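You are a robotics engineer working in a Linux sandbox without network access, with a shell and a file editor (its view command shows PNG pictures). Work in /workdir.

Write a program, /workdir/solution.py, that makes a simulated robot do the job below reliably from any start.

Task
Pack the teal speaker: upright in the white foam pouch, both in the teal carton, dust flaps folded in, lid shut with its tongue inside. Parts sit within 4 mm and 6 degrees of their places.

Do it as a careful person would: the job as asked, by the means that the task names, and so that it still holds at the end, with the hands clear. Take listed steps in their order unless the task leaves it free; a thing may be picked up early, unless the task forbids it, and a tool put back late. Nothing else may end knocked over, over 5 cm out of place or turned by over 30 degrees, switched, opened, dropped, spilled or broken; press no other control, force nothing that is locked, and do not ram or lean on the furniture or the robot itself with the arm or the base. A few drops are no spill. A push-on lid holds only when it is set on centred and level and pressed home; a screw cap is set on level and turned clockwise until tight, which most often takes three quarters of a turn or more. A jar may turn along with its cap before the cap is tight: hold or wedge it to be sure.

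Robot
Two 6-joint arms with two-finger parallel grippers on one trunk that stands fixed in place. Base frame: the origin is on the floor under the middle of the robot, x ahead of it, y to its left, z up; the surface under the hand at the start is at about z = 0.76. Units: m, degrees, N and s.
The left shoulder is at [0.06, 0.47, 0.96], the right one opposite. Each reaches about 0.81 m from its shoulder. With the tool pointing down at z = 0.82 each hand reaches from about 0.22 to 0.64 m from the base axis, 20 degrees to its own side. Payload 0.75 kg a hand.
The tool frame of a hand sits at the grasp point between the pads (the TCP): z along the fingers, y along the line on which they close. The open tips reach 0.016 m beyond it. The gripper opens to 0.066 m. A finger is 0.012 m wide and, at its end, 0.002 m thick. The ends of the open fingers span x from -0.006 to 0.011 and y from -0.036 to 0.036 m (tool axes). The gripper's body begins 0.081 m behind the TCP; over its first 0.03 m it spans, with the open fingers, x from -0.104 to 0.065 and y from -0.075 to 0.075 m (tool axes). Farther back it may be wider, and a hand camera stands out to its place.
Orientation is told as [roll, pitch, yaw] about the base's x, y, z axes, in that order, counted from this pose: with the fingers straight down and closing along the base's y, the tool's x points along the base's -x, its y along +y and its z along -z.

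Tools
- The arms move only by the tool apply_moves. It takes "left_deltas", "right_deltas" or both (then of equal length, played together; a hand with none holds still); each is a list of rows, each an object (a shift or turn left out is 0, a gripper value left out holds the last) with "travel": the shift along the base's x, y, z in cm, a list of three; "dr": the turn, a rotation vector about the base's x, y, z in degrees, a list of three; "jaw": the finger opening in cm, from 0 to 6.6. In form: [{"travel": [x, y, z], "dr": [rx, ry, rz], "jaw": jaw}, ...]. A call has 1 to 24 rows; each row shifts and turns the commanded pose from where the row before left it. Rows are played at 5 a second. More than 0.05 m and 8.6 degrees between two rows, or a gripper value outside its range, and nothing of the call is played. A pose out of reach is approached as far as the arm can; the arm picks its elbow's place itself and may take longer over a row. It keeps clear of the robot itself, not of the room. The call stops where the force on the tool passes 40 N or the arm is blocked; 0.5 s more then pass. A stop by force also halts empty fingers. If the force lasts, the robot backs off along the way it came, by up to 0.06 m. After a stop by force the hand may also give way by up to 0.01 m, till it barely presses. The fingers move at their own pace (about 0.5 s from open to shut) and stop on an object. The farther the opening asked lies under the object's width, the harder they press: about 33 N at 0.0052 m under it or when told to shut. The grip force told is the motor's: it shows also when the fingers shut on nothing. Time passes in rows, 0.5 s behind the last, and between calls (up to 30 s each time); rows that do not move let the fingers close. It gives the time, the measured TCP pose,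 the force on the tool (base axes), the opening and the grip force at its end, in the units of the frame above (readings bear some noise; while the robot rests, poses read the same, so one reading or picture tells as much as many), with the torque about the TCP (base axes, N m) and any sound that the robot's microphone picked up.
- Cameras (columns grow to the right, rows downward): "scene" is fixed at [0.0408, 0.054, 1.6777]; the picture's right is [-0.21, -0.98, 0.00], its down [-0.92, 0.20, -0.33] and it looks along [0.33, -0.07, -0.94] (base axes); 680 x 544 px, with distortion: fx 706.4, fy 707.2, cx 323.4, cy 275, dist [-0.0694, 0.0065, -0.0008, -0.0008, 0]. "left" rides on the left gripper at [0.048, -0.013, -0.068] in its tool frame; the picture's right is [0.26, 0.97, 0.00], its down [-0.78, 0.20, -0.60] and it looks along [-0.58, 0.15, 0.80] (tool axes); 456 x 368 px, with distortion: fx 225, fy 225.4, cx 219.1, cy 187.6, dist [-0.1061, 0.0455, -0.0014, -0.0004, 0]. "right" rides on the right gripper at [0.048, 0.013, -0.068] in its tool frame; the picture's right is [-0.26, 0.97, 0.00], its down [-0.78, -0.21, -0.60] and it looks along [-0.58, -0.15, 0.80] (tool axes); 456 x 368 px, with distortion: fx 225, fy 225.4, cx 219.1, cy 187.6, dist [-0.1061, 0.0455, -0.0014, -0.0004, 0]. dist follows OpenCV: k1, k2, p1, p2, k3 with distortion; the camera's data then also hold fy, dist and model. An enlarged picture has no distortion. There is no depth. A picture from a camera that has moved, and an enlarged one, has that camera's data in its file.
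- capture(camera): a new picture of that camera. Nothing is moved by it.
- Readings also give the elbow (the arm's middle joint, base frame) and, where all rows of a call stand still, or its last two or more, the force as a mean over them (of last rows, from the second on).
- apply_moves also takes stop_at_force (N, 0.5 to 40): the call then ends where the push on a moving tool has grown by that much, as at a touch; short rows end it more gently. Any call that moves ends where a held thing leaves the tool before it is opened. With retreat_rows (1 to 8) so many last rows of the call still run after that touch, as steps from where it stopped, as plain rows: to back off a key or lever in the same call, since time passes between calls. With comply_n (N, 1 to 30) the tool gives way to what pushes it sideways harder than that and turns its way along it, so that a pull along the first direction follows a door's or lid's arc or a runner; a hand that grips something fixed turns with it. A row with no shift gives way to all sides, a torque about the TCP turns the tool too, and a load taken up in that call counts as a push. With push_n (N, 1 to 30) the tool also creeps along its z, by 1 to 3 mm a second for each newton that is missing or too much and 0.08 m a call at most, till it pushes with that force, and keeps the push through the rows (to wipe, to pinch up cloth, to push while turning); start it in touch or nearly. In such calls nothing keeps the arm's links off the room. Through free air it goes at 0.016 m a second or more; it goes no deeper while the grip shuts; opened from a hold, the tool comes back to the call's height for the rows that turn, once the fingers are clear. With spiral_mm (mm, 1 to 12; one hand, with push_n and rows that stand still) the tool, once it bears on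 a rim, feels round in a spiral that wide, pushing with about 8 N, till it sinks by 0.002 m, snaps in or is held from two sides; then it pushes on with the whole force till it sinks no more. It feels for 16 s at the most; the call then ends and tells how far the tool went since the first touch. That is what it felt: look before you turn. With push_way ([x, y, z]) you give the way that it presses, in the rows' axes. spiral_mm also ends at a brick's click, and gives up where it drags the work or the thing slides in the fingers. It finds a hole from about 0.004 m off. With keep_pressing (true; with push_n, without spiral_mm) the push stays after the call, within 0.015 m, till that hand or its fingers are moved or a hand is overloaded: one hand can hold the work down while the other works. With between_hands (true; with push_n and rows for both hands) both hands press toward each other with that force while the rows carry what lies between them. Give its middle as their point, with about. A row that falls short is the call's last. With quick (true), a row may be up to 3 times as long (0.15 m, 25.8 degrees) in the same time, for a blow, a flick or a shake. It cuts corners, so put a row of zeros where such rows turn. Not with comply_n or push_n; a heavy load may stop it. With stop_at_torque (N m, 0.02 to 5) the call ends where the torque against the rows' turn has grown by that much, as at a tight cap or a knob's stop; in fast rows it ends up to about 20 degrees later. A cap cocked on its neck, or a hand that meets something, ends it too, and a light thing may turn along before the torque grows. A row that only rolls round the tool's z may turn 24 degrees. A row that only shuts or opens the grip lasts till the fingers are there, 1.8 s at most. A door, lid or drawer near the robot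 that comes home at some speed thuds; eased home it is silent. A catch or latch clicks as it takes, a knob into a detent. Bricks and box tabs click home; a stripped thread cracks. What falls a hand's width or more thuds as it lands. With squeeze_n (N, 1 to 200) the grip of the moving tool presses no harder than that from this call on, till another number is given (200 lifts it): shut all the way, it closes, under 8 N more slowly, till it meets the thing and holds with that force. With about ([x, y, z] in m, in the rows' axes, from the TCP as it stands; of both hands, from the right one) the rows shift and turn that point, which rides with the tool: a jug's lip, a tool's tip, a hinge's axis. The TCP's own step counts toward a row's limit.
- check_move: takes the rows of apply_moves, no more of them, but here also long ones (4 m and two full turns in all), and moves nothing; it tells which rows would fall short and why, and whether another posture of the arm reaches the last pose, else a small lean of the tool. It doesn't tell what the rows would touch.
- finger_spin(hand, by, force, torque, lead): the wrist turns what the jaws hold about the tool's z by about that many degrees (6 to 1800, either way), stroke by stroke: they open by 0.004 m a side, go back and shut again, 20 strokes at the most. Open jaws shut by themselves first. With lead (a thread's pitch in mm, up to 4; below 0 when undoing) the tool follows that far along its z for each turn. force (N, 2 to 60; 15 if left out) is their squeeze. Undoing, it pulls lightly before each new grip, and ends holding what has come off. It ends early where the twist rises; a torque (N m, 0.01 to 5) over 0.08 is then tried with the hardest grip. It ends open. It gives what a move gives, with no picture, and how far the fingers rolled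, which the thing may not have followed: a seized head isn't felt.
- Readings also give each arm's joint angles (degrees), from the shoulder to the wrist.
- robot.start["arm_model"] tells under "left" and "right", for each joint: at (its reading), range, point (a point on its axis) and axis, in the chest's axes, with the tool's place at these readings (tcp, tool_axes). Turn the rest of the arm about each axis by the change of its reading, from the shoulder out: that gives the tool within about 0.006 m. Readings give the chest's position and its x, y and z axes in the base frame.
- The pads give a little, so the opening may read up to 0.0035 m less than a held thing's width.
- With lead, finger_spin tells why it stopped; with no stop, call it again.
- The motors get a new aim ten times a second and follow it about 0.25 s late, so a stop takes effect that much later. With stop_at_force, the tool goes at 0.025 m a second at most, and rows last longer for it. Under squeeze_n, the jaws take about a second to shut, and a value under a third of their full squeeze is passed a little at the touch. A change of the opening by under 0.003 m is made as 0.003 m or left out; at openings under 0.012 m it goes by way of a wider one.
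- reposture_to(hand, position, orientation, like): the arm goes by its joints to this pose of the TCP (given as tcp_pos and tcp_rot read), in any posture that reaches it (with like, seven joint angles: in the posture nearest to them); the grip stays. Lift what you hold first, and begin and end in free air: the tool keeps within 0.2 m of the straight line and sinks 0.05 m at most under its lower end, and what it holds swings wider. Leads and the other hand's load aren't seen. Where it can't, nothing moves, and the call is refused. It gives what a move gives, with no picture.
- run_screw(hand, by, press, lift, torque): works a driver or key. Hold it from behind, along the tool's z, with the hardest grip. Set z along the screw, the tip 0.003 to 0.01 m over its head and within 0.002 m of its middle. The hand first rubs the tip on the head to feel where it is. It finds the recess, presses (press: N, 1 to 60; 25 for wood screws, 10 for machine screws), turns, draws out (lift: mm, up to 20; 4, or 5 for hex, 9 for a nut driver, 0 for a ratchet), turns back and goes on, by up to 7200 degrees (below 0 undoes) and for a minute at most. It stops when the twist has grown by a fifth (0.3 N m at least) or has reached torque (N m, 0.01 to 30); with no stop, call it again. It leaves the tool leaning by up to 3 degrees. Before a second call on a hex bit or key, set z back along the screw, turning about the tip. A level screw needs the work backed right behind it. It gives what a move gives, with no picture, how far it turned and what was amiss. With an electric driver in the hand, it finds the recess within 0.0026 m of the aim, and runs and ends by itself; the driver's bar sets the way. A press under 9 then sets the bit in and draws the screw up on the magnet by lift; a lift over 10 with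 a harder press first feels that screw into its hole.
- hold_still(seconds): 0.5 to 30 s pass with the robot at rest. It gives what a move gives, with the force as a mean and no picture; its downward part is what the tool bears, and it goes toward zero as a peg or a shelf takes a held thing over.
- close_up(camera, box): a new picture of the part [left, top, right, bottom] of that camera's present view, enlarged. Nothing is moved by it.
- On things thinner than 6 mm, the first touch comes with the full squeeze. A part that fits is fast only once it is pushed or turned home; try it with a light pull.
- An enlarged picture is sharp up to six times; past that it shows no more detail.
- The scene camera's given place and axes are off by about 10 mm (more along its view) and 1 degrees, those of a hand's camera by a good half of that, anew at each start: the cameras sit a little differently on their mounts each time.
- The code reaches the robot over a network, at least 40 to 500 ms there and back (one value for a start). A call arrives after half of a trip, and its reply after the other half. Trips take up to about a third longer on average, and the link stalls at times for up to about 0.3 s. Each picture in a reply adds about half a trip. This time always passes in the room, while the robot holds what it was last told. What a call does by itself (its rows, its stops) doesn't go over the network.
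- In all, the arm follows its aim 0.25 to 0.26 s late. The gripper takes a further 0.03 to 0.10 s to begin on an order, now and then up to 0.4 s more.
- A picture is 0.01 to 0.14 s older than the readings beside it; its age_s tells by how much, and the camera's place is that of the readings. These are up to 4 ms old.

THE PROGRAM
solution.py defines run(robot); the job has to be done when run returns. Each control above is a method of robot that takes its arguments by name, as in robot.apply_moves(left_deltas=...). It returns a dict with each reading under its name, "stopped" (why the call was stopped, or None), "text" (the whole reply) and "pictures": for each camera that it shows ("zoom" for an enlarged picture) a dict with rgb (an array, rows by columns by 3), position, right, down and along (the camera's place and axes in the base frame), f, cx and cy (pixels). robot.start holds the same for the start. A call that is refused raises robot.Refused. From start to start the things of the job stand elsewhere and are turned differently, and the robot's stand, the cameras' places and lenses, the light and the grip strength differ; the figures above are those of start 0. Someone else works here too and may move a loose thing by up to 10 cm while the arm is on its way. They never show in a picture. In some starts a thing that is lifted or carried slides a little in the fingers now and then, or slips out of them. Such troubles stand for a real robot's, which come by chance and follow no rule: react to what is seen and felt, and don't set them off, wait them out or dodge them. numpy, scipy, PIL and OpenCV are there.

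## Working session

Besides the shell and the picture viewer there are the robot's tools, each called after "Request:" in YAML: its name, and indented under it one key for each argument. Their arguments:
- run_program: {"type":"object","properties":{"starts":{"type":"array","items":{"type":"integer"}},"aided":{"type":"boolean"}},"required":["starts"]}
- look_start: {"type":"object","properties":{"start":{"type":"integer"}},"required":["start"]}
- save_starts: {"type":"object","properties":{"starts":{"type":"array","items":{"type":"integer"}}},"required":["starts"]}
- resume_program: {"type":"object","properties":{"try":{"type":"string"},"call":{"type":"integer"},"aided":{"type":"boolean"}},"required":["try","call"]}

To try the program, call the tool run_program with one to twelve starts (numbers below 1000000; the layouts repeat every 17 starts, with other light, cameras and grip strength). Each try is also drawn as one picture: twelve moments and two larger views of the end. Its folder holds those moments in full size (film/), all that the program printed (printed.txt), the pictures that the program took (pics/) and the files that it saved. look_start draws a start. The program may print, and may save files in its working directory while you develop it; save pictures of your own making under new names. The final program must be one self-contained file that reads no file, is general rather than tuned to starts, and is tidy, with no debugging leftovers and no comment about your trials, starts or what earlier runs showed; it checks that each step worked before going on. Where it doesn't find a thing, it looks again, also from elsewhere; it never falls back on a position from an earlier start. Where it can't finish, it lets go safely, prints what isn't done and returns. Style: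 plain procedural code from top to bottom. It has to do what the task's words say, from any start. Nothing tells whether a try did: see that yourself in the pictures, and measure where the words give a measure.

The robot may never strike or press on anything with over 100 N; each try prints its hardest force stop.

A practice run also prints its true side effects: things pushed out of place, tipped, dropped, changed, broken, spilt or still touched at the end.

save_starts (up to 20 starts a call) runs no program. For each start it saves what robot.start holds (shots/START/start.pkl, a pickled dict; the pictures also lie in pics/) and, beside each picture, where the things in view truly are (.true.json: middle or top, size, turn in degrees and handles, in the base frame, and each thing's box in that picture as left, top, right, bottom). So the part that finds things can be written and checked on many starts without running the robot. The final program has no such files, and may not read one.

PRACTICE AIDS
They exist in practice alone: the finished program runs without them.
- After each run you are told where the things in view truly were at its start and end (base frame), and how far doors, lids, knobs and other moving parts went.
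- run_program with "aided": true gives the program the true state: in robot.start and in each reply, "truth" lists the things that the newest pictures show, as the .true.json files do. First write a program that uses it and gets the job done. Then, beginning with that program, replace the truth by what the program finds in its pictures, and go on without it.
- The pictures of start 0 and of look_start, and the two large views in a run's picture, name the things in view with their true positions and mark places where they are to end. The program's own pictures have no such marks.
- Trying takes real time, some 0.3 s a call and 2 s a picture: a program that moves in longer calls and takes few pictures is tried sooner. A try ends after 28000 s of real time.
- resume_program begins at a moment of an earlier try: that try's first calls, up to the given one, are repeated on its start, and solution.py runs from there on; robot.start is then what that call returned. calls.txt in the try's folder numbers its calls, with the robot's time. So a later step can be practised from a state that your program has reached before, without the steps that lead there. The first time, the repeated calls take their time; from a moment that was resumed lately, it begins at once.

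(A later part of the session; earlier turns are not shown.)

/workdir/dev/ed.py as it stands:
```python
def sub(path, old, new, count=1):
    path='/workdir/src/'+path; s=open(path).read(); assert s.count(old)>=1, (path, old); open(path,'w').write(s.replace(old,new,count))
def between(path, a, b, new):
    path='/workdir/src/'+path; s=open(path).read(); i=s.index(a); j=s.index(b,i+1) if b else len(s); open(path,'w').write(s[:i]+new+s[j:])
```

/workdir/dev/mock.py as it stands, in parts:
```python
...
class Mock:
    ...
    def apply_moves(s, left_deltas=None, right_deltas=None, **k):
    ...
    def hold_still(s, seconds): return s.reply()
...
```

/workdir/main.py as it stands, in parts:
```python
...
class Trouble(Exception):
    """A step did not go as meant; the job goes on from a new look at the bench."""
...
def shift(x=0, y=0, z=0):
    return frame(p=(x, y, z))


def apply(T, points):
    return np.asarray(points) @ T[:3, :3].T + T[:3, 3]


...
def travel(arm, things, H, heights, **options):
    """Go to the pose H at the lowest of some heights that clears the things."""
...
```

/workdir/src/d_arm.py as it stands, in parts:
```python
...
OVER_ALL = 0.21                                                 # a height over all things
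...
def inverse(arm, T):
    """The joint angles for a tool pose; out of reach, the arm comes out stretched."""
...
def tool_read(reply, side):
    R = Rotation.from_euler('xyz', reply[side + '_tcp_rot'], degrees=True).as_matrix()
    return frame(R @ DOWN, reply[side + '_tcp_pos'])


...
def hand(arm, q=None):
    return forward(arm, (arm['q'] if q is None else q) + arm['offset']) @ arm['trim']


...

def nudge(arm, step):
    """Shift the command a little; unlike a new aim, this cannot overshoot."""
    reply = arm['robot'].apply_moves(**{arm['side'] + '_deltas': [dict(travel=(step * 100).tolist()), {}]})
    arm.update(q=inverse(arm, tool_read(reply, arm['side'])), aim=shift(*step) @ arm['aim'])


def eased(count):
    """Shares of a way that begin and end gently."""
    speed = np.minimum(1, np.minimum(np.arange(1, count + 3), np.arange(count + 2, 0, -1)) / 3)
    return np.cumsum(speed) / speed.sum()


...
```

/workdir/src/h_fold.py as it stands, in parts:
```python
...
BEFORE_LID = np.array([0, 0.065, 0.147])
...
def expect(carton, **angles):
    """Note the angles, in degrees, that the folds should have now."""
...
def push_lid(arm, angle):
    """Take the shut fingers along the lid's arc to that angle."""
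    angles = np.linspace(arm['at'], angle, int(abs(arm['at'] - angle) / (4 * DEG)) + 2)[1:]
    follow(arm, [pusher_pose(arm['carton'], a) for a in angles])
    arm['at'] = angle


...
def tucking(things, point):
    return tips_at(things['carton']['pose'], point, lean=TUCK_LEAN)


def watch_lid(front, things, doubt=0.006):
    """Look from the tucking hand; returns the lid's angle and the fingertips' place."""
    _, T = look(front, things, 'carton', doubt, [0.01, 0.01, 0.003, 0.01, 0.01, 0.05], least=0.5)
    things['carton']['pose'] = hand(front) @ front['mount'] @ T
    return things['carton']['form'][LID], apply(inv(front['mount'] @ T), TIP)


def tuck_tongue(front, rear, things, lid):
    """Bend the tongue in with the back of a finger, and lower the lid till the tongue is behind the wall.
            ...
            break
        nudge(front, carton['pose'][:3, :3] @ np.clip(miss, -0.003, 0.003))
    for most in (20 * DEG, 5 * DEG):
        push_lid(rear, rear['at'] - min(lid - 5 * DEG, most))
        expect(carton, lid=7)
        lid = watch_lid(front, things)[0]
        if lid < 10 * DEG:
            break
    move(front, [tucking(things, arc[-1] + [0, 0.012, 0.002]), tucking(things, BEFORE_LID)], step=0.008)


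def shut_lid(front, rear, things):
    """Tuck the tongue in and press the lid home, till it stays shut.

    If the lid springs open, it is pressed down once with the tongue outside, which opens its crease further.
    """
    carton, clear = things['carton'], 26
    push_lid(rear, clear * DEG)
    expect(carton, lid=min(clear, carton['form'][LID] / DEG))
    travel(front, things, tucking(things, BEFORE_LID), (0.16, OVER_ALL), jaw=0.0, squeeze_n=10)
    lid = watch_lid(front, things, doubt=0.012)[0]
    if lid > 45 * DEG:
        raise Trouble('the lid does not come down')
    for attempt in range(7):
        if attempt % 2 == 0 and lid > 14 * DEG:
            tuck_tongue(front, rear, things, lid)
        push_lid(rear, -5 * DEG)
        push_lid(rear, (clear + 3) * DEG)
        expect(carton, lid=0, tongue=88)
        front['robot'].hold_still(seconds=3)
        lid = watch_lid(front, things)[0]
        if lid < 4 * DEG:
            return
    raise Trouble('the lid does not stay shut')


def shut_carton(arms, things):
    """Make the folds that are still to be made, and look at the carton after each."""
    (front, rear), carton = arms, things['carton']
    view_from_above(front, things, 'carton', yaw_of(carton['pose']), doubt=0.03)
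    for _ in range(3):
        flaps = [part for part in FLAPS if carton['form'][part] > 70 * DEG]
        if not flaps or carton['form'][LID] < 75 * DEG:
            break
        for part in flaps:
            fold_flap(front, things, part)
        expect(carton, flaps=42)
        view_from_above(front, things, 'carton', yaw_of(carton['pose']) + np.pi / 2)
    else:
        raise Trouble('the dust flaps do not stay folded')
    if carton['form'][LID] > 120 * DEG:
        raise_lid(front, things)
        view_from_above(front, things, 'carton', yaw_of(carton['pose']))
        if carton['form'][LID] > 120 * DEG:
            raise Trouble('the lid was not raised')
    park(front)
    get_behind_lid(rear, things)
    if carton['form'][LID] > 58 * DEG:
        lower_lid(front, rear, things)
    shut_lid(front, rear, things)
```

```bash
cd /workdir
cat dev/ed.py; cat src/z_run.py src/g_carry.py
```

```text
def sub(path, old, new, count=1):
    path='/workdir/src/'+path; s=open(path).read(); assert s.count(old)>=1, (path, old); open(path,'w').write(s.replace(old,new,count))
def between(path, a, b, new):
    path='/workdir/src/'+path; s=open(path).read(); i=s.index(a); j=s.index(b,i+1) if b else len(s); open(path,'w').write(s[:i]+new+s[j:])
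# ---------------------------------------------------------------- the job

def distance(arm, thing):
    return norm((thing['pose'][:3, 3] - arm['shoulder'])[:2])


def nearest(arms, thing):
    return min((arm for arm in arms if not arm['held']), key=lambda arm: distance(arm, thing))


def make_ready(arms, arm, things):
    """Clear the way for an arm, and calibrate it if this is its first turn."""
    for other in arms:
        if other is not arm:
            park(other)
    if not arm['ready']:
        names = [name for name in things if name != 'speaker' and things[name]['pose'] is not None]
        get_ready(arm, things, min(names, key=lambda name: distance(arm, things[name]) - 0.15 * (name == 'pouch')))


def withdraw(arms):
    """Open the fingers that hold nothing, and park both hands; the carton is stood down where it is."""
    for arm in arms:
        drive(arm, [], touching=True)
        if arm['held'] and arm['held']['name'] == 'carton':
            move(arm, [shift(z=TABLE - apply(hand(arm), lowest_point(arm))[2]) @ hand(arm)], step=0.01, touching=True)
            let_go(arm)
        if arm['held'] and arm['gap'] < 0.03:
            forget_load(arm)
        if not arm['held'] and arm['gap'] < 0.01:
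            set_jaw(arm, 0.014)
        park(arm)
        if not arm['held'] and arm['gap'] < 0.06:
            set_jaw(arm, WIDE, squeeze_n=200)


def empty_hands(arms, things, area):
    """Set down what a hand still holds, at a free place or else where it came from."""
    for arm in arms:
        if arm['held']:
            place = way_aside([arm], things, area, arm['held']['name'])[3]
            set_down(arm, things, arm['origin'] if place is None else place)


def survey(arms, things, bench, pic):
    """Lay out the work area; the first look of a hand shows the scene camera's error."""
    area, sighted = work_area(pic, things), things['pouch']['pose']
    make_ready(arms, nearest(arms, things['pouch']), things)
    error = (things['pouch']['pose'] - sighted)[:2, 3]
    for name in ('speaker', 'carton'):
        things[name]['pose'] = shift(*error) @ things[name]['pose']
    bench.update(area=area + error, error=error)
    things['carton']['berth'] = frame(rz(5 * DEG), [max(0.35, bench['area'][0, 0] + 0.062), 0.135, TABLE])


def take_stock(robot, arms, things, bench):
    """Find every thing anew, also one that has dropped into its container, and free the hands."""
    withdraw(arms)
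    pic = robot.capture(camera='scene')['pictures']['scene']
    view, first = shift(*bench['error']) @ camera_of(pic), dict(transfers(things)[:1])
    for name, thing in list(things.items())[::-1]:
        if any(arm['held'] is thing for arm in arms):
            continue
        pose = find_on_bench(pic, view, thing)
        thing['touches'] += 1
        if name in first and bench['area'] is not None:
            container = things[first[name]]
            if pose is None or norm((pose - container['pose'])[:2, 3]) < 0.04:
                arm = nearest(arms, container)
                make_ready(arms, arm, things)
                if is_seated(arm, things, name, first[name]):
                    continue
        thing['pose'] = find_by_hand(arms, thing) if pose is None else pose
    if bench['area'] is None:
        survey(arms, things, bench, pic)
    empty_hands(arms, things, bench['area'])


def carry(arms, things, name, arm, hold, goal):
    """Bring a thing into a container, which the hand first measures with its view free, or to a place."""
    make_ready(arms, arm, things)
    if isinstance(goal, str):
        place = best_way([(0, arm, hold)], obstacles({}), [things[goal]['pose'] @ flip for flip in FLIPS],
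                         (HEIGHT[goal], HEIGHT[goal] / 3))[3]
        view_from_above(arm, things, goal, None if place is None else yaw_of(place @ inv(hold) @ frame(DOWN)), 0.03)
        pick(arm, things, name, hold)
        put_into(arm, things, goal)
    else:
        pick(arm, things, name, hold)
        set_down(arm, things, goal)


def pack(arms, things, area):
    """Put the speaker into the pouch and the pouch into the carton, and have that at its berth."""
    carton = things['carton']
    for _ in range(9):
        if not transfers(things) and (at_berth(carton) or carton['form'][LID] < 120 * DEG):
            return
        carry(arms, things, *next_move(arms, things, area))
    raise Trouble('the things were moved about to no end')


def run(robot):
    arms, things = [new_arm(robot, side) for side in ('left', 'right')], new_things()
    bench, done = dict(area=None, error=np.zeros(2)), False
    for _ in range(8):
        try:
            take_stock(robot, arms, things, bench)
            pack(arms, things, bench['area'])
            for arm in arms[::-1]:
                make_ready(arms, arm, things)
            shut_carton(arms, things)
            done = True
            break
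        except (Trouble, robot.Refused) as trouble:
            print('Going on from a new look:', trouble)
    try:
        withdraw(arms)
        empty_hands(arms, things, bench['area'])
        withdraw(arms)
    except (Trouble, robot.Refused) as trouble:
        print('The hands are not clear:', trouble)
    if not done:
        undone = ['the %s is not in the %s' % pair for pair in transfers(things)]
        print('Not done: ' + ', '.join(undone + ['the carton is not shut']))
# ---------------------------------------------------------------- picking and placing

CARRY_HEIGHTS = (0.11, 0.135, 0.16, 0.19)
SEAT = 0.004                                                         # the height of a container's floor
OPENING = {'speaker': WIDE, 'pouch': WIDE, 'carton': 0.026}
LIFT = {'speaker': 0.02, 'pouch': 0.02, 'carton': 0.006}             # over the free bench
RELEASE = {'speaker': 0.057, 'pouch': WIDE, 'carton': 0.020}


def travel(arm, things, H, heights, **options):
    """Go to the pose H at the lowest of some heights that clears the things."""
    points = obstacles(things)
    for height in heights:
        via = [lifted(arm, hand(arm), height), lifted(arm, H, height)]
        if all(room_for(arm, points, hand(arm, q)) > 0.01 for q in line_to(arm, via[1], 0.015, via[0])):
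            break
    move(arm, [*via, H], step=0.025 if arm['held'] else 0.035, **options)


def lower(arm, above, H, point):
    """Go down from one pose to another; if something is in the way, come back and return False."""
    now, sag = hand(arm), arm['sag']
    goal = frame((now @ inv(above))[:3, :3], apply(H, point)) @ frame(p=-apply(H, point)) @ H
    for _ in range(2):
        move(arm, [goal], step=0.012)
        if apply(hand(arm), point)[2] < apply(H, point)[2] + 0.006:
            return True
    arm['sag'] = sag
    move(arm, [now])
    return False


def pick(arm, things, name, hold):
    """Take a thing so that it has the pose 'hold' in the hand."""
    thing, entry = things[name], GRIP_DEPTH[name] + 0.006

    def over(rise, lean):
        return within_reach(arm, shift(z=rise) @ thing['pose'] @ inv(hold), TIP, lean * DEG)

    for _ in range(4):
        view_from_above(arm, things, name, yaw_of(thing['pose'] @ inv(hold) @ frame(DOWN)), doubt=0.03)
        if room(obstacles(things, but=[name]), over(0, 8), HAND_BOXES) < 0.001:
            raise Trouble('there is no room for the hand round the %s' % name)
        seen = thing['pose']
        move(arm, [over(entry + 0.015, 16)], jaw=OPENING[name])
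        look(arm, things, name, doubt=0.008, needed=name != 'carton')
        if norm((thing['pose'] - seen)[:2, 3]) > 0.008:
            continue
        above = over(entry, 10)
        move(arm, [above], step=0.015)
        settle(arm, above, TIP, within=0.0007 if name == 'pouch' else 0.002)
        if lower(arm, above, over(0, 8), TIP):
            break
    else:
        raise Trouble('the fingers do not get round the %s' % name)
    settle(arm, over(0, 8), TIP, within=0.003 if name == 'carton' else 0.0013, below=0.004)
    set_jaw(arm, 0, squeeze_n=25 if name == 'speaker' or thing['contents'] else 3 if name == 'pouch' else 12)
    arm.update(held=thing, hold=inv(hand(arm)) @ thing['pose'], origin=thing['pose'])
    thing.update(pose=None, touches=thing['touches'] + 1)
    if name == 'pouch' and thing['contents']:
        reshape(thing, [0.92])
    move(arm, [lifted(arm, hand(arm), LIFT[name])], step=0.012)
    check_load(arm)


def let_go(arm):
    """Open the fingers a little and rise; returns the load's last pose."""
    name, pose = arm['held']['name'], hand(arm) @ arm['hold']
    set_jaw(arm, RELEASE[name])
    forget_load(arm)
    move(arm, [lifted(arm, hand(arm), apply(hand(arm), TIP)[2] - TABLE + 0.04)], step=0.015)
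    return pose


def load_at(arm, pose, lean):
    return within_reach(arm, pose @ inv(arm['hold']), arm['hold'][:3, 3], lean * DEG)


def set_down(arm, things, place):
    """Stand the load on the bench."""
    thing, lift = arm['held'], LIFT[arm['held']['name']]
    travel(arm, things, load_at(arm, shift(z=lift) @ place, 10), (lift, *CARRY_HEIGHTS))
    measure_hold(arm, things, hand_picture(arm, np.zeros((0, 3)))[0])
    move(arm, [load_at(arm, shift(z=-0.0015) @ place, 3)], step=0.008, touching=True)
    pose = let_go(arm)
    thing.update(pose=frame(rz(yaw_of(pose)), [*pose[:2, 3], TABLE]), carried=thing['carried'] + 1)
    view_from_above(arm, things, thing['name'])


def side_view(arm, things, container, H):
    """The pose beside H from which the camera best fixes a container's place past the load, and how firmly."""
    thing, points, found = things[container], obstacles(things), [(-np.inf, 0, H)]
    for aside, back, height in itertools.product((-0.115, -0.085, 0.085, 0.115), (-0.035, -0.005, 0.025),
                                                 (0.11, 0.15, 0.19)):
        V = lifted(arm, frame(p=H[:3, :2] @ [back, aside] * [1, 1, 0]) @ H, height)
        if reaches(arm, V) and room_for(arm, points, V) > 0.012:
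            T = inv(V @ arm['mount']) @ thing['pose']
            edges = outline(thing['mesh'], T, in_hand(arm), step=0.005)
            seen = is_strong(edges) & in_view(arm['lens'], pixels(arm['lens'], apply(T, edges['P'])), 12)
            rows = np.c_[edges['N'][:, :2], np.cross(edges['P'], edges['N'])[:, 2] / 0.03][seen]
            firmness = np.sqrt(abs(np.linalg.eigvalsh(rows.T @ rows)[0]))
            found.append((firmness - tilt_of(V @ inv(H)) / (15 * DEG) - 8 * height, firmness, V))
    return max(found, key=lambda entry: entry[0])[1:]


def put_into(arm, things, container):
    """Lower the load into a container till the fingertips are at the rim, and let it go."""
    thing, target, rim = arm['held'], things[container], HEIGHT[container]
    place = way_into([arm], things, thing['name'], container)[3]
    if place is None:
        raise Trouble('the %s arm does not reach the %s' % (arm['side'], container))
    flip = inv(target['pose']) @ place

    def at(height, lean):
        return load_at(arm, target['pose'] @ flip @ shift(z=height), lean)

    def deepest():
        tips = apply(inv(arm['hold']), TIP + [(-0.005, 0, 0), (0.005, 0, 0)])
        return at(rim + 0.004 - tips[:, 2].min(), 3)

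    firmness, beside = side_view(arm, things, container, at(rim + 0.018, 15))
    if firmness > 2:
        travel(arm, things, beside, CARRY_HEIGHTS)
        look(arm, things, container, doubt=0.006)
    travel(arm, things, at(rim + 0.018, 15), CARRY_HEIGHTS)
    for _ in range(3):
        if not measure_hold(arm, things, hand_picture(arm, np.zeros((0, 3)))[0]):
            raise Trouble('the %s has moved in the fingers' % thing['name'])
        foot, above = arm['hold'][:3, 3], at(rim + 0.008, 8)
        move(arm, [above])
        settle(arm, above, foot, within=0.0012)
        if lower(arm, above, at(rim - 0.012, 6), foot):
            break
    else:
        raise Trouble('the %s does not enter the %s' % (thing['name'], container))
    target['touches'] += 1
    if not lower(arm, at(rim - 0.012, 6), shift(z=0.004) @ deepest(), foot):
        raise Trouble('the %s sticks in the %s' % (thing['name'], container))
    look(arm, things, container, doubt=0.004, needed=False)
    settle(arm, deepest(), arm['hold'][:3, 3], within=0.001)
    let_go(arm)
    if not is_seated(arm, things, thing['name'], container):
        raise Trouble('the %s is not seen in the %s' % (thing['name'], container))


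def is_seated(arm, things, name, container):
    """See by the speaker's top whether a thing sits in its container; if so, it is a part of that from now on."""
    thing, target = things[name], things[container]
    thing['pose'] = None
    pic, T = view_from_above(arm, things, container)
    wrap = [moved(thing['mesh'], shift(z=SEAT))] if name == 'pouch' else []
    others = in_hand(arm) + [moved(mesh, T) for mesh in (target['mesh'], *wrap)]
    meant = shift(z=SEAT * (1 + len(wrap)))

    def top(edges):
        return is_strong(edges) & (edges['P'][:, 2] > HEIGHT['speaker'] - 0.008)

    U, _, quality = max((fit(pic, speaker_mesh, T @ meant @ flip, np.zeros(0), others, [0.01] * 3 + [0.03] * 3, 0.006, top)
                         for flip in FLIPS), key=lambda entry: entry[2])
    seat = inv(T) @ U
    if quality < 0.5 or abs(seat[2, 3] - meant[2, 3]) > 0.008:
        return False
    target['contents'] = [moved(speaker_mesh(), seat), *wrap]
    del things[name]
    return True
```

```bash
cd /workdir; cat src/e_look.py src/f_plan.py
```

```text
# ---------------------------------------------------------------- finding the things

MAT_DEPTH = 0.28
FREE = [0.03] * 3 + [0.1] * 3                        # how far a fit may shift and turn a pose
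STANDING = [0.03, 0.03, 0.0005, 0.002, 0.002, 0.1]
FORM_SPREAD = {'speaker': [], 'pouch': [1e-4], 'carton': [0.05] * 4}


def new_things():
    things = {name: dict(name=name, pose=None, touches=0, carried=0, contents=[]) for name in BUILD}
    for name, thing in things.items():
        reshape(thing, FIRST_FORM[name])
    return things


def reshape(thing, form):
    """Give a thing its form, its mesh and points along its edges to keep clear of."""
    mesh = BUILD[thing['name']](form)
    ends = mesh['V'][mesh['E'][:, :2]]
    points = np.concatenate([ends[:, 0] + u * (ends[:, 1] - ends[:, 0]) for u in np.linspace(0, 1, 12)])
    points = points[np.unique(np.round(points / 0.008), axis=0, return_index=True)[1]]
    thing.update(form=np.array(form), mesh=mesh, points=points)


def meshes_of(things, view, but=()):
    """The meshes of the things with a known place, as seen from a camera at that pose."""
    return [moved(thing['mesh'], inv(view) @ thing['pose']) for thing in things.values()
            if thing['pose'] is not None and thing['name'] not in but]


def find_on_bench(pic, view, thing):
    """Search a picture of the bench for a thing; returns its pose or None."""
    name, top = thing['name'], HEIGHT[thing['name']]
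    white, teal = channels(pic)[..., 0] > 0.3, channels(pic)[..., 1] > 0.3
    share = cv2.blur(np.float32(teal if name == 'speaker' else white | teal), (25, 25))
    shifts, loaded = grid(0.04, 0.004), name == 'carton' and thing['contents']
    for form in [thing['form'], *LATER_FOLDS] if loaded else [thing['form']]:
        yaws = np.arange(0, 180 if name == 'pouch' else 360, 6) * DEG
        if loaded and form[LID] < 120 * DEG:
            yaws = np.arange(-72, 73, 6) * DEG
        mesh, found = BUILD[name](form), []
        for x, y in itertools.product(np.arange(0.25, 0.66, 0.08), np.arange(-0.32, 0.33, 0.08)):
            T = inv(view) @ shift(x, y, TABLE)
            uv = pixels(pic, apply(T, shifts + [0, 0, top]))
            likely = (sample(share, uv[None])[0] > 0.3) & in_view(pic, uv)
            if likely.any():
                found.append(search(pic, mesh, T, shifts[likely], yaws))
        fits = [fit(pic, BUILD[name], T, form, (), [0.03] * 5 + [0.2] + FORM_SPREAD[name])
                for _, T in sorted(found, key=lambda entry: -entry[0])[:8]]
        T, _, quality = max(fits, key=lambda entry: entry[2], default=(None, None, 0))
        if quality > 0.74 and tilt_of(view @ T) < 10 * DEG:
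            reshape(thing, form)
            ray = apply(view @ T, [0, 0, top]) - view[:3, 3]
            place = view[:3, 3] + ray * (TABLE + top - view[2, 3]) / ray[2]
            return frame(rz(yaw_of(view @ T)), place - [0, 0, top])
    return None


def find_by_hand(arms, thing):
    """Search the bench for a thing from several places with the hands' cameras."""
    for arm in arms:
        park(arm)
    for arm, aside in itertools.product(arms, (0.18, 0.03)):
        R = ry(5 * DEG) @ DOWN
        H = leaned(arm, frame(R, [0.30, aside * np.sign(arm['shoulder'][1]), TABLE + 0.30]), TIP, 30 * DEG)
        if H is not None and not arm['held']:
            move(arm, [H], step=0.045, jaw=WIDE)
            pic = arm['robot'].capture(camera=arm['side'])['pictures'][arm['side']]
            pose = find_on_bench(pic, hand(arm) @ arm['mount'], thing)
            park(arm)
            if pose is not None:
                return pose
    raise Trouble('the %s is not in sight' % thing['name'])


def work_area(pic, things):
    """The corners of the patch of the black mat from its near edge to the farthest of the things.

    The near edge may be hidden or dark, so it is reckoned from the far one, where the green bench begins.
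    """
    feet = np.concatenate([apply(thing['pose'], rounded(*HALF_SIZE[name], 0, 0)) for name, thing in things.items()])
    low, high = feet.min(0)[:2], feet.max(0)[:2]
    x, y = np.meshgrid(np.arange(0.45, low[0] + MAT_DEPTH + 0.04, 0.002), np.arange(-0.25, 0.25, 0.004))
    points = apply(inv(camera_of(pic)), np.stack([x, y, np.full_like(x, TABLE)], -1))
    rgb = np.log(sample(np.float32(pic['rgb']), pixels(pic, points)) + 8)
    step = np.float32([[-1] * 8 + [0] * 3 + [1] * 8]) / 8
    greener = np.median(cv2.filter2D(np.clip(rgb[..., 1] - rgb[..., 0], -0.4, 0.4), -1, step), axis=0)
    if greener.max() > 0.08:
        low[0] = min(low[0], x[0, greener.argmax()] - MAT_DEPTH)
    return np.array([low - [0, 0.02], high + [0, 0.02]])


def find_fingers(arm):
    """Find where the camera sits on the hand from the outline of the open fingers.

    They are as dark as the mat, so each pixel is taken from the brightest of all pictures so far.
    """
    form, T = np.array([arm['gap']]), inv(arm['given'])
    pic = arm['robot'].close_up(camera=arm['side'], box=[0, 0, *arm['lens']['rgb'].shape[1::-1]])['pictures']['zoom']
    arm['brightest'] = np.maximum(arm['brightest'], pic['rgb'])
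    pic = dict(pic, rgb=arm['brightest'])

    def near_tips(edges):
        return edges['P'][:, 2] > -0.025

    edges = outline(fingers_mesh(form), T, step=0.002)
    edges = pick_rows(edges, near_tips(edges))
    smooth = cv2.GaussianBlur(channels(pic)[..., 2], (0, 0), 1.2)
    slopes = np.stack([cv2.Sobel(smooth, cv2.CV_32F, 1, 0), cv2.Sobel(smooth, cv2.CV_32F, 0, 1)], -1) / 4
    shifts, scores = grid(0.018, 0.001, axes=3), []
    for some in np.array_split(shifts, 20):
        slope = sample(slopes, pixels(pic, apply(T, edges['P'])[None] + some[:, None]))
        darker = np.maximum(-(slope * on_screen(pic, T, edges)[1]).sum(-1), 0)
        scores.append(np.minimum(darker * (darker / (norm(slope, axis=-1) + 1e-6)) ** 4, 0.06).mean(1))
    T = frame(p=shifts[np.concatenate(scores).argmax()]) @ T
    arm['mount'] = inv(fit(pic, fingers_mesh, T, form, (), [0.01] * 3 + [0.006] * 3 + [1e-6], 0.0015, near_tips)[0])


def calibrate(arm):
    """Find the joints' offsets: things stand upright on the bench and stay put between views."""
    def misses(x):
        trim, out, last = from_six(x[6:]), [x / np.repeat([1.5 * DEG, 0.001, 0.5 * DEG], [6, 3, 3])], {}
        for key, q, seen in arm['views']:
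            T = forward(arm, q + x[:6]) @ trim @ arm['mount'] @ seen
            noise = 0.6 * DEG if key[0] == 'carton' else 0.3 * DEG
            out += [T[:2, 2] / noise, [(T[2, 3] - TABLE - HEIGHT[key[0]]) / 0.003]]
            if key in last:
                out.append(to_six(inv(last[key]) @ T)[[0, 1, 2, 5]] / [0.0005, 0.0005, 0.001, 0.2 * DEG])
            last[key] = T
        return np.concatenate(out)

    x = np.r_[arm['offset'], to_six(arm['trim'])]
    for scale in (8, 1.5):
        x = least_squares(misses, x, loss='cauchy', f_scale=scale, x_scale=0.01, max_nfev=15).x
    arm['offset'], arm['trim'] = x[:6], from_six(x[6:])


def hand_picture(arm, points):
    """An enlarged picture from the hand's camera round some points in the base frame."""
    if arm['held']:
        points = np.r_[points, apply(hand(arm) @ arm['hold'], padded(arm['held']['mesh'], 0.008))]
    pic = enlarge(arm['robot'], arm['side'], arm['lens'], apply(inv(hand(arm) @ arm['mount']), points))
    if pic is None:
        raise Trouble('the %s hand does not see its work' % arm['side'])
    arm['q'] = inverse(arm, camera_of(pic) @ inv(arm['given']))
    return pic, hand(arm) @ arm['mount']


def in_hand(arm):
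    """The meshes of the fingers and of what they hold, in the camera's frame."""
    meshes = [fingers_mesh([arm['gap']])]
    if arm['held']:
        meshes.append(moved(arm['held']['mesh'], arm['hold']))
    return [moved(mesh, inv(arm['mount'])) for mesh in meshes]


def check_load(arm):
    if arm['held'] and arm['held']['name'] != 'carton' and arm['gap'] < 0.03:
        name = arm['held']['name']
        forget_load(arm)
        raise Trouble('the %s is not in the fingers' % name)


def measure_hold(arm, things, pic):
    """See how the load sits in the fingers, where it may have slid or swung; False if it is not made out.

    The empty pouch gives too much to be measured, and the carton is held too near.
    """
    check_load(arm)
    thing = arm['held']
    if thing['name'] == 'carton' or thing['name'] == 'pouch' and not thing['contents']:
        return True
    others = in_hand(arm)[:1] + meshes_of(things, hand(arm) @ arm['mount'])
    spread = [0.01] * 3 + [0.05] * 3 + [0.03] * len(thing['form'])
    for slide, swing in ((0, 0), (0.008, 0), (0, 12), (0, -12), (0, 25), (0, -25)):
        start = frame(ry(swing * DEG), TIP) @ frame(p=-TIP) @ arm['hold'] @ shift(z=-slide)
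        T, form, quality = fit(pic, BUILD[thing['name']], inv(arm['mount']) @ start, thing['form'], others, spread, 0.006)
        if quality > 0.6:
            arm['hold'] = arm['mount'] @ T
            reshape(thing, form)
            return True
    return False


def look(arm, things, name, doubt=0.015, spread=STANDING, needed=True, least=0.62):
    """Measure a standing thing with the hand's camera; doubt is how far off it may be.

    Returns the picture and the thing's pose in the camera's frame.
    """
    thing, top = things[name], HEIGHT[name]
    for doubt in (doubt, 0.07) if needed else (doubt,):
        pic, view = hand_picture(arm, apply(thing['pose'], padded(thing['mesh'], doubt)))
        if arm['held'] and not measure_hold(arm, things, pic):
            raise Trouble('the %s has moved in the fingers' % arm['held']['name'])
        others, form = in_hand(arm) + meshes_of(things, view, but=[name]), thing['form']
        yaws = np.linspace(-1, 1, 7) * min(300 * doubt, 15) * DEG
        T = search(pic, thing['mesh'], inv(view) @ thing['pose'], grid(doubt, 0.002), yaws, others)[1]
        if name == 'carton':
            if needed and thing['contents']:
                form = search_folds(pic, T, form, others + [moved(mesh, T) for mesh in thing['contents']])
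            form = np.where(np.abs(form - OPEN_FOLDS) < 10 * DEG, OPEN_FOLDS, form)
        T, form, quality = fit(pic, BUILD[name], T, form, others, spread + FORM_SPREAD[name], min(doubt, 0.008))
        if quality > least and tilt_of(view @ T) < 10 * DEG:
            break
    else:
        if needed:
            raise Trouble('the %s is not where it was seen before' % name)
        return pic, None
    if spread is FREE and quality > 0.8 and len(arm['views']) < 14:
        arm['views'].append(((name, thing['touches']), arm['q'], T @ shift(z=top)))
        calibrate(arm)
    thing['pose'] = levelled(hand(arm) @ arm['mount'] @ T, top)
    reshape(thing, form)
    return pic, T


def bearing(arm, point):
    return np.arctan2(point[1] - arm['shoulder'][1], point[0] - arm['shoulder'][0])


def viewpoint(arm, thing, yaw, distance, lean=0):
    """A pose from which the hand's camera sees a thing's top past the fingertips, or None."""
    target = apply(thing['pose'], [0, 0, HEIGHT[thing['name']]])
    sight = distance * unit(np.array([-0.25, 0, 1])) + arm['mount'][:3, 3]
    sight += np.array([-0.03, 0, 0.04]) * (thing['name'] == 'carton')
    for lean in np.arange(lean, 50 * DEG, 3 * DEG):
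        R = turn(-lean * rz(bearing(arm, target))[:, 1]) @ rz(yaw) @ DOWN
        H = frame(R, target - R @ sight)
        H = shift(z=max(0, TABLE + OVER_ALL + 0.03 * np.sin(lean) - apply(H, TIP)[2])) @ H
        if reaches(arm, H, spare=8 * DEG):
            return H
    return None


def view_from_above(arm, things, name, yaw=None, doubt=0.02):
    """Move the empty hand over a thing, turned to about that yaw, and look at it."""
    thing = things[name]
    yaw = yaw_of(hand(arm) @ frame(DOWN)) if yaw is None else yaw
    for yaw in (yaw, bearing(arm, thing['pose'][:3, 3])):
        H = viewpoint(arm, thing, yaw, 0.19)
        if H is not None:
            move(arm, [lifted(arm, hand(arm), OVER_ALL), H], step=0.04, jaw=WIDE, squeeze_n=200)
            whole = name == 'pouch' or name == 'carton' and thing['form'][:3].min() > 120 * DEG
            return look(arm, things, name, doubt, FREE if whole else STANDING)
    raise Trouble('the %s arm cannot look at the %s' % (arm['side'], name))


def get_ready(arm, things, name):
    """Calibrate an arm by looking at a thing from several sides."""
    find_fingers(arm)
    for swing, distance, lean in ((0, 0.23, 8), (-80, 0.19, 0), (-20, 0.27, 28), (80, 0.19, 0), (20, 0.18, 0)):
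        yaw = bearing(arm, things[name]['pose'][:3, 3]) + swing * DEG
        H = viewpoint(arm, things[name], yaw, distance, lean * DEG)
        if H is not None:
            move(arm, [H], step=0.04)
            if len(arm['views']) < 3:
                find_fingers(arm)
            look(arm, things, name, 0.025 if arm['views'] else 0.06, FREE)
    arm['ready'] = True


# ---------------------------------------------------------------- planning

GRIP_DEPTH = {'speaker': 0.017, 'pouch': 0.020, 'carton': 0.017}
GRIP_LINE = {'speaker': -0.0008, 'pouch': 0, 'carton': 0.0343}     # the carton is held by its front wall
HAND_BOXES = np.array([[(-0.006, -0.041, 0.004), (0.011, 0.041, 0.016)],        # fingers
                       [(-0.013, -0.050, -0.014), (0.014, 0.050, 0.004)],
                       [(-0.023, -0.062, -0.039), (0.019, 0.062, -0.014)],
                       [(-0.030, -0.075, -0.081), (0.026, 0.075, -0.039)],
                       [(0.020, -0.035, -0.100), (0.085, 0.035, -0.052)],       # camera
                       [(-0.104, -0.075, -0.200), (0.085, 0.075, -0.081)]])     # body


def obstacles(things, but=()):
    points = [apply(thing['pose'], thing['points']) for thing in things.values()
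              if thing['pose'] is not None and thing['name'] not in but]
    return np.concatenate(points + [[(0, 0, 0)]])


def room(points, T, boxes):
    """The least distance from some points to boxes that stand at the pose T."""
    P = apply(inv(T), points)[:, None]
    return norm(np.maximum(np.maximum(boxes[:, 0] - P, P - boxes[:, 1]), 0), axis=2).min()


def boxes_of(thing):
    """One box round a thing's body and one round what stands out from its top."""
    V, top = thing['mesh']['V'], HEIGHT[thing['name']]
    body = np.array([*HALF_SIZE[thing['name']], top])
    upper = V[V[:, 2] > top - 0.002]
    return np.array([[body * [-1, -1, 0], body], [upper.min(0), upper.max(0)]])


def room_for(arm, points, H):
    """The room round a hand at the pose H and round what it holds."""
    load = room(points, H @ arm['hold'], boxes_of(arm['held'])) if arm['held'] else np.inf
    return min(load, room(points, H, HAND_BOXES))


def pose_cost(arm, points, H, point, most):
    """How awkward a working pose is; infinite where it is out of reach or too tight."""
    near = norm(H[:2, 3] - arm['shoulder'][:2]) < 0.7
    pose = leaned(arm, H, point, most, LOWEST[2] + 3 * DEG) if near else None
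    gap = -1 if pose is None else room(points, pose, HAND_BOXES)
    if gap < 0.004 or not reaches(arm, pose, 3 * DEG):
        return np.inf
    q = joints_for(arm, pose)
    return (tilt_of(pose @ inv(H)) / DEG + max(0, 0.02 - gap) / 0.004
            + (max(0, EASY_ELBOW - q[2]) / (7 * DEG)) ** 2 + (q[5] / (120 * DEG)) ** 2)


def grips(arms, things, name):
    """The ways to hold a thing across its width, as (cost, arm, the thing's pose in the hand)."""
    thing = things[name]
    if thing['pose'] is None:
        return [(0, arm, arm['hold']) for arm in arms if arm['held'] is thing]
    points, found = obstacles(things, but=[name]), []
    middle = [0, GRIP_LINE[name], HEIGHT[name] - GRIP_DEPTH[name]]
    pitches = np.array([0, -10, 10] if name == 'carton' else [0, -10, 10, -20, 20]) * DEG
    for arm, flip, pitch in itertools.product(arms, FLIPS, pitches):
        grip = frame(flip[:3, :3] @ ry(pitch) @ DOWN, middle) @ frame(p=-TIP)
        cost = pose_cost(arm, points, thing['pose'] @ grip, TIP, 5 * DEG) + abs(pitch) / (9 * DEG)
        found += [(cost, arm, inv(grip))] if cost < np.inf else []
    return found


def best_way(options, points, places, heights):
    """The cheapest of some grips to bring a thing down at one of some places, as (cost, arm, hold, place)."""
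    best = (np.inf, None, None, None)
    for (cost, arm, hold), place in itertools.product(options, places):
        for height, most, weight in zip(heights, (6 * DEG, 1.5 * DEG), (0.4, 1)):
            if cost < best[0]:
                cost += weight * pose_cost(arm, points, place @ shift(z=height) @ inv(hold), hold[:3, 3], most)
        if cost < best[0]:
            best = (cost, arm, hold, place)
    return best


def way_into(arms, things, name, container):
    rim, places = HEIGHT[container], [things[container]['pose'] @ flip for flip in FLIPS]
    return best_way(grips(arms, things, name), obstacles(things, but=[name, container]), places,
                    (rim + 0.006, rim + GRIP_DEPTH[name] - HEIGHT[name]))


def transfers(things):
    return [pair for pair in (('speaker', 'pouch'), ('pouch', 'carton')) if pair[0] in things]


def with_pose(things, name, pose):
    return {**things, name: dict(things[name], pose=pose)}


def at_berth(carton):
    """Whether the carton stands where both arms can work on its lid."""
    off = to_six(inv(carton['berth']) @ carton['pose'])
    return norm(off[:2]) < 0.03 and abs(off[5]) < 9 * DEG


def way_to_berth(arms, things):
    carton, points = things['carton'], obstacles(things, but=['carton'])
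    free = room(points, carton['berth'], boxes_of(carton)) > 0.015
    return best_way(grips(arms, things, 'carton'), points, [carton['berth']] * int(free), (0.005, 0))


def hitch(arms, things):
    """How awkward the steps that remain are; a next step that no arm can make counts heavily."""
    cost, most = (min(way_into(arms, things, 'speaker', 'pouch')[0], 60), 8) if 'speaker' in things else (0, 20)
    if not at_berth(things['carton']):
        cost += min(way_to_berth(arms, things)[0] / 4, most)
        things = with_pose(things, 'carton', things['carton']['berth'])
    return cost + (min(way_into(arms, things, 'pouch', 'carton')[0], most) if 'pouch' in things else 0)


def free_places(arms, things, area, name):
    """Free places for a thing on the bench, those that both arms reach well first."""
    points, found = obstacles(things, but=[name]), []
    if name == 'pouch':
        points = np.r_[points, apply(things['carton']['berth'], things['carton']['points'])]
    points[:, 2] = TABLE
    boxes = boxes_of(things[name]) * [1, 1, 0]
    for yaw in np.arange(0, 360 if name == 'carton' else 180, 30) * DEG:
        half = np.abs(rz(yaw)[:2, :2]) @ HALF_SIZE[name]
        for x, y in itertools.product(*map(np.arange, area[0] + half, area[1] - half, (0.02, 0.02))):
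            place = frame(rz(yaw), [x, y, TABLE])
            gap = room(points, place, boxes)
            far = max(norm((place[:3, 3] - arm['shoulder'])[:2]) for arm in arms)
            if gap > 0.02:
                found.append((max(far, 0.52) + max(0, 0.055 - gap), place))
    return [place for _, place in sorted(found, key=lambda entry: entry[0])]


def way_aside(arms, things, area, name):
    """The best place to set a thing down for what follows, as (cost, arm, hold, place)."""
    options, points = grips(arms, things, name), obstacles(things, but=[name])
    places = free_places(arms, things, area, name) if options else []
    if name == 'carton' and way_to_berth(arms, things)[1]:
        places.insert(0, things[name]['berth'])
    best, tried = (np.inf, None, None, None), 0
    for place in places:
        cost, arm, hold, place = best_way(options, points, [place @ flip for flip in FLIPS[:1 + (name != 'carton')]],
                                          (0.02, 0))
        if cost < np.inf:
            cost = cost / 2 + hitch(arms, with_pose(things, name, place))
            best, tried = min(best, (cost, arm, hold, place), key=lambda entry: entry[0]), tried + 1
        if tried > (20 if best[0] < 8 else 100):
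            break
    return best


def next_move(arms, things, area):
    """What to carry next, as (name, arm, hold, goal); the goal is a container's name or a place.

    The carton goes to its berth while it is still empty, so that nothing shifts in it afterwards.
    """
    name, goal = transfers(things)[0] if transfers(things) else (None, 'carton')
    if goal == 'carton' and not at_berth(things['carton']):
        name, cost, (arm, hold, goal) = 'carton', hitch(arms, things), way_to_berth(arms, things)[1:]
    else:
        cost, arm, hold, _ = way_into(arms, things, name, goal)
    if arm and cost < 7:
        return name, arm, hold, goal
    moves = [(hitch(arms, things), name, arm, hold, goal)] if arm else []
    for other in ('pouch', 'speaker', 'carton'):
        if other in things and all(move[0] > (7 if other == 'pouch' else 12) for move in moves):
            cost, arm, hold, place = way_aside(arms, things, area, other)
            moves += [(cost + 3 + 3 * things[other]['carried'], other, arm, hold, place)] if arm else []
    if not moves:
        raise Trouble('no arm can move the %s on' % name)
    return min(moves, key=lambda entry: entry[0])[1:]
```

```bash
cd /workdir; python3 - <<'EOF'
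import sys; sys.path.insert(0, 'dev')
from ed import *
between('d_arm.py', 'def nudge(', 'def eased', '''def nudge(arm, step, rows=1, rest=1):
    """Shift the command a little; unlike a new aim, this cannot overshoot."""
    deltas = [dict(travel=(step * 100 / rows).tolist())] * rows + [{}] * rest
    reply = arm['robot'].apply_moves(**{arm['side'] + '_deltas': deltas})
    arm.update(q=inverse(arm, tool_read(reply, arm['side'])), aim=shift(*step) @ arm['aim'])


''')
between('h_fold.py', 'def shut_lid(', 'def shut_carton', '''def press_home(arm, lid):
    """Press the lid shut and ease off it very slowly; let go briskly, it would follow the fingers up."""
    push_lid(arm, arm['at'] - lid - 7 * DEG)
    pressed = apply(hand(arm), TIP)[2]
    nudge(arm, np.array([0, 0, 0.006]), rows=4)
    for _ in range(6):
        nudge(arm, np.array([0, 0, 0.0045]), rows=24, rest=0)
        if apply(hand(arm), TIP)[2] > pressed + 0.002:
            break
    arm['at'] += 12 * DEG


def shut_lid(front, rear, things):
    """Tuck the tongue in and press the lid home, till it stays shut.

    If the lid springs open, it is pressed down once with the tongue outside, which opens its crease further.
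    """
    carton, clear = things['carton'], 26
    push_lid(rear, clear * DEG)
    expect(carton, lid=min(clear, carton['form'][LID] / DEG))
    travel(front, things, tucking(things, BEFORE_LID), (0.16, OVER_ALL), jaw=0.0, squeeze_n=10)
    lid = watch_lid(front, things, doubt=0.012)[0]
    if lid > 45 * DEG:
        raise Trouble('the lid does not come down')
    for attempt in range(8):
        if lid > 14 * DEG:
            if attempt:
                push_lid(rear, -5 * DEG)
                push_lid(rear, clear * DEG)
                expect(carton, lid=clear, tongue=23)
                lid = watch_lid(front, things)[0]
            lid = tuck_tongue(front, rear, things, lid)
        press_home(rear, lid)
        push_lid(rear, clear * DEG)
        expect(carton, lid=0, tongue=88)
        front['robot'].hold_still(seconds=2)
        lid = watch_lid(front, things)[0]
        if lid < 2.5 * DEG:
            return
    raise Trouble('the lid does not stay shut')


''')
sub('h_fold.py', '''tucking(things, BEFORE_LID)], step=0.008)
''', '''tucking(things, BEFORE_LID)], step=0.008)
    return lid
''')
EOF
cat src/c_vision.py
```

```text
# ---------------------------------------------------------------- vision
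# Poses and meshes in this part are in the camera's frame.

def camera_of(pic):
    x = unit(np.asarray(pic['right']))
    z = unit(pic['along'] - x * (x @ pic['along']))
    return frame(np.stack([x, np.cross(z, x), z], 1), pic['position'])


def pixels(pic, P):
    z = np.maximum(P[..., 2], 1e-3)
    x, y = P[..., 0] / z, P[..., 1] / z
    if 'dist' in pic:
        k1, k2, p1, p2, k3 = pic['dist']
        r2 = np.minimum(x * x + y * y, 3)
        g = 1 + r2 * (k1 + r2 * (k2 + r2 * k3))
        x, y = (x * g + 2 * p1 * x * y + p2 * (r2 + 2 * x * x),
                y * g + p1 * (r2 + 2 * y * y) + 2 * p2 * x * y)
    return np.stack([pic['f'] * x + pic['cx'], pic.get('fy', pic['f']) * y + pic['cy']], -1)


def in_view(pic, uv, margin=4):
    return ((uv > margin) & (uv < np.array(pic['rgb'].shape[1::-1]) - 1 - margin)).all(-1)


def channels(pic):
    """Whiteness, tealness and log brightness of a picture."""
    if 'channels' not in pic:
        rgb = cv2.GaussianBlur(pic['rgb'].astype(np.float32), (0, 0), 0.8) / 255
        teal = np.clip(rgb[..., 1:].min(2) - rgb[..., 0], 0, 1) * 1.6
        pic['channels'] = np.stack([rgb.min(2), teal, np.log(rgb.mean(2) + 0.1)], -1)
    return pic['channels']


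def sample(image, uv):
    rows = np.float32(uv).reshape(-1, uv.shape[-2], 2)
    values = [cv2.remap(image, part, None, cv2.INTER_LINEAR, borderMode=cv2.BORDER_REPLICATE)
              for part in np.array_split(rows, 1 + len(rows) // 30000)]
    return np.concatenate(values).reshape(uv.shape[:-1] + image.shape[2:])


def first_hit(mesh, rays):
    """How far along each ray the mesh is met (in ray lengths), its colour there and the triangle."""
    corners = mesh['V'][mesh['F']]
    volume = np.linalg.det(corners)
    front = volume < 0
    corners = corners[front]
    a, b, c = (np.float32(rays) @ np.float32(np.cross(corners[:, i], corners[:, i - 1]).T) for i in range(3))
    nearness = np.where((a >= 0) & (b >= 0) & (c >= 0), (a + b + c) / -volume[front], 0)
    best, face = nearness.max(1), np.flatnonzero(front)[nearness.argmax(1)]
    return 1 / np.maximum(best, 1e-6), np.where(best > 0, mesh['C'][face], NOTHING), face


def pick_rows(table, keep):
    return {key: column[keep] for key, column in table.items()}


def outline(mesh, T, others=(), step=0.003):
    """The visible edge points P of a mesh at pose T, in the mesh's own frame.

    Each lies at the share u between two vertices. The normal N points from the colour 'low' to
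    the colour 'high'.
    """
    mesh = moved(mesh, T)
    V, E, C = mesh['V'], mesh['E'], mesh['C']
    front = np.linalg.det(V[mesh['F']]) < 0
    one, two = front[E[:, 2]], front[E[:, 3]]
    E = E[(one != two) | (one & two & (C[E[:, 2]] != C[E[:, 3]]))]
    start, span = V[E[:, 0]], V[E[:, 1]] - V[E[:, 0]]
    count = np.round(norm(np.cross(unit(start), span), axis=1) / step + 0.15).astype(int)
    k = np.repeat(np.arange(len(E)), count)
    u = (np.concatenate([np.arange(n) for n in count]) + 0.5) / count[k]
    P = start[k] + u[:, None] * span[k]
    N = unit(np.cross(P, span[k]))
    rays = np.concatenate([P + 0.0006 * N, P - 0.0006 * N, P])
    depth, (a, b, _), face = (column.reshape(3, -1) for column in first_hit(join([mesh, *others]), rays))
    hidden = (1 - depth) * norm(P, axis=1)
    keep = (a != b) & (hidden[2] < 0.003) & ((hidden < 0.008) | (face < len(C))).all(0) & (P[:, 2] > 0.02)
    N = np.where((a > b)[:, None], N, -N)
    return pick_rows(dict(P=apply(inv(T), P), N=N @ T[:3, :3], high=np.maximum(a, b), low=np.minimum(a, b),
                          ends=E[k, :2], u=u[:, None]), keep)


def is_strong(edges):
    """Which edge points have a bright colour against a dark one, or teal against any."""
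    high, low = edges['high'], edges['low']
    return (high == TEAL) | (low == TEAL) | ((high > DARK) & (low <= DARK))


def contrast(edges, rise):
    """The rise across each edge point in the channels that tell its two colours apart."""
    high, low = edges['high'][:, None], edges['low'][:, None]
    return np.select([high == TEAL, low == TEAL, high == DARK],
                     [rise[..., 1], rise[..., 0] - rise[..., 1], np.abs(rise[..., 2])], rise[..., 0])


def on_screen(pic, T, edges):
    P = apply(T, edges['P'])
    uv = pixels(pic, P)
    along = unit(pixels(pic, P + 1e-4 * np.cross(unit(P), edges['N'] @ T[:3, :3].T)) - uv)
    return uv, np.stack([along[:, 1], -along[:, 0]], 1)


def match_edges(pic, T, edges, reach):
    """For each edge point, the picture's edge within reach pixels: its place, normal and weight."""
    uv, n = on_screen(pic, T, edges)
    each = np.arange(len(uv))
    s = np.arange(-int(reach) - 3.0, int(reach) + 4)
    line = uv[:, None] + s[None, :, None] * n[:, None]
    profile = sum(sample(channels(pic), line + k * (n[:, None, ::-1] * [1, -1])) for k in (-1.5, 0, 1.5)) / 3
    rise = contrast(edges, profile[:, 2:] - profile[:, :-2])
    peak = (rise[:, 1:-1] >= rise[:, 2:]) & (rise[:, 1:-1] >= rise[:, :-2])
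    j = (peak * np.minimum(rise[:, 1:-1], 0.25 + 0.1 * rise[:, 1:-1]) * np.exp(-0.7 * (s[2:-2] / reach) ** 2)).argmax(1)
    a, b, c = (rise[each, j + k] for k in range(3))
    offset = s[j + 2] + np.clip(0.5 * (a - c) / np.minimum(a - 2 * b + c, -1e-6), -0.5, 0.5)
    weight = np.clip((b - 0.015) / 0.08, 0, 1) * peak[each, j] * in_view(pic, uv)
    weight *= np.where((edges['high'] == WHITE) & (edges['low'] == SHADE), 0.5, 1)
    return uv + offset[:, None] * n, n, weight


def fit(pic, build, T, form, others, spread, reach=0.008, use=None):
    """Refine a pose and a form by the picture's edges; spread tells how far each may change.

    Returns both, and the share of the visible outline that the picture bears out.
    """
    middle = frame(p=build(form)['V'].mean(0))
    before, after, x = T @ middle, inv(middle), np.r_[np.zeros(6), form]
    start, prior = x, np.diag(np.asarray(spread) ** -2.0)
    scale = pic['f'] / norm(before[:3, 3])
    for width in np.geomspace(reach, 0.0008, 7):
        width = max(width * scale, 2.5)
        mesh = build(form)
        edges = outline(mesh, T, others)
        edges = pick_rows(edges, use(edges) if use else edges['high'] > DARK)
        if len(edges['P']) < 10:
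            return T, form, 0
        goal, n, weight = match_edges(pic, T, edges, width)
        bends = np.zeros((*edges['P'].shape, len(form)))
        for k, change in enumerate(np.eye(len(form))):
            slope = ((build(form + 1e-4 * change)['V'] - mesh['V']) / 1e-4)[edges['ends']]
            bends[..., k] = slope[:, 0] + edges['u'] * (slope[:, 1] - slope[:, 0])

        def miss(x):
            P = apply(before @ from_six(x[:6]) @ after, edges['P'] + bends @ (x[6:] - form))
            return ((pixels(pic, P) - goal) * n).sum(1)

        for part in (0.6, 0.4, 0.3, 0.25):
            r = miss(x)
            J = np.stack([miss(x + 1e-5 * v) - r for v in np.eye(len(x))], 1) / 1e-5
            w = weight / (1 + (r / (part * width)) ** 2) ** 2 / (0.6 * width) ** 2
            x = x - np.linalg.solve(J.T @ (J * w[:, None]) + prior, J.T @ (w * r) + prior @ (x - start))
        good = (np.abs(miss(x)) < max(1.5, 0.0008 * scale)) & (weight > 0.2)
        T, form = before @ from_six(x[:6]) @ after, x[6:]
    counted = in_view(pic, goal) & (True if use else is_strong(edges))
    return T, form, (good & counted).sum() / max(counted.sum(), 30)


def support(pic, mesh, T, others, shifts):
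    """How well the picture shows each strong edge point in view, from -1 to 1, for each shift."""
    edges = outline(mesh, T, others, step=0.006)
    edges = pick_rows(edges, is_strong(edges))
    if len(edges['P']) < 4:
        return np.zeros((1, len(shifts)))
    across = on_screen(pic, T, edges)[1][:, None] * max(1.5, 0.0025 * pic['f'] / norm(T[:3, 3]))
    uv = pixels(pic, apply(T, edges['P'])[:, None] + shifts)
    rise = sample(channels(pic), uv + across) - sample(channels(pic), uv - across)
    return np.clip(contrast(edges, rise) / 0.25, -1, 1) * in_view(pic, uv)


def search(pic, mesh, T, shifts, yaws, others=()):
    """The best of some shifts and turns about the pose T, as (score, pose)."""
    found = []
    for yaw in yaws:
        score = support(pic, mesh, T @ frame(rz(yaw)), others, shifts @ T[:3, :3].T).mean(0)
        found.append((score.max(), T @ frame(rz(yaw), shifts[score.argmax()])))
    return max(found, key=lambda entry: entry[0])


def search_folds(pic, T, folds, others):
    """Try all angles of each of the carton's folds in turn for the best match of teal and white."""
    rays = apply(T, [0, -0.02, HEIGHT['carton']]) + grid(0.12, 0.003) @ rz(0.3)
    rays = rays[in_view(pic, pixels(pic, rays))]
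    white, teal, _ = sample(channels(pic), pixels(pic, rays)[None])[0].T
    gain = {TEAL: np.clip((teal - 0.6 * white - 0.1) / 0.1, -1, 1), WHITE: np.clip((white - 0.35) / 0.1, -1, 1)}
    behind, colour_behind, _ = first_hit(join(others), rays)

    def score(trial):
        depth, colour, _ = first_hit(moved(carton_mesh(trial), T), rays)
        colour = np.where(depth < behind, colour, colour_behind)
        return sum(gain[c][colour == c].sum() for c in gain) - 20 * min(norm(trial - folds), 0.5)

    for part in (LID, *FLAPS, TONGUE, LID):
        trials = np.tile(folds, (33, 1))
        trials[:, part] = np.linspace(0, OPEN_FOLDS[part] + 12 * DEG, len(trials))
        folds = max([folds, *trials], key=score)
    return folds


def grid(span, step, axes=2):
    line = np.arange(-span, span + step / 2, step)
    return np.stack(np.meshgrid(line, line, line if axes == 3 else 0), -1).reshape(-1, 3)


def enlarge(robot, name, lens, points, margin=6):
    """An enlarged picture round some points, or None if they are out of the camera's view."""
    size = np.array(lens['rgb'].shape[1::-1])
    uv = pixels(lens, points)
    low, high = np.maximum(uv.min(0) - margin, 0), np.minimum(uv.max(0) + margin, size)
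    if (high - low).min() < 20:
        return None
    return robot.close_up(camera=name, box=[int(v) for v in (*low, *high)])['pictures']['zoom']


def padded(mesh, pad):
    """The corners of a box round the mesh."""
    return np.array(list(itertools.product(*zip(mesh['V'].min(0) - pad, mesh['V'].max(0) + pad))))
```

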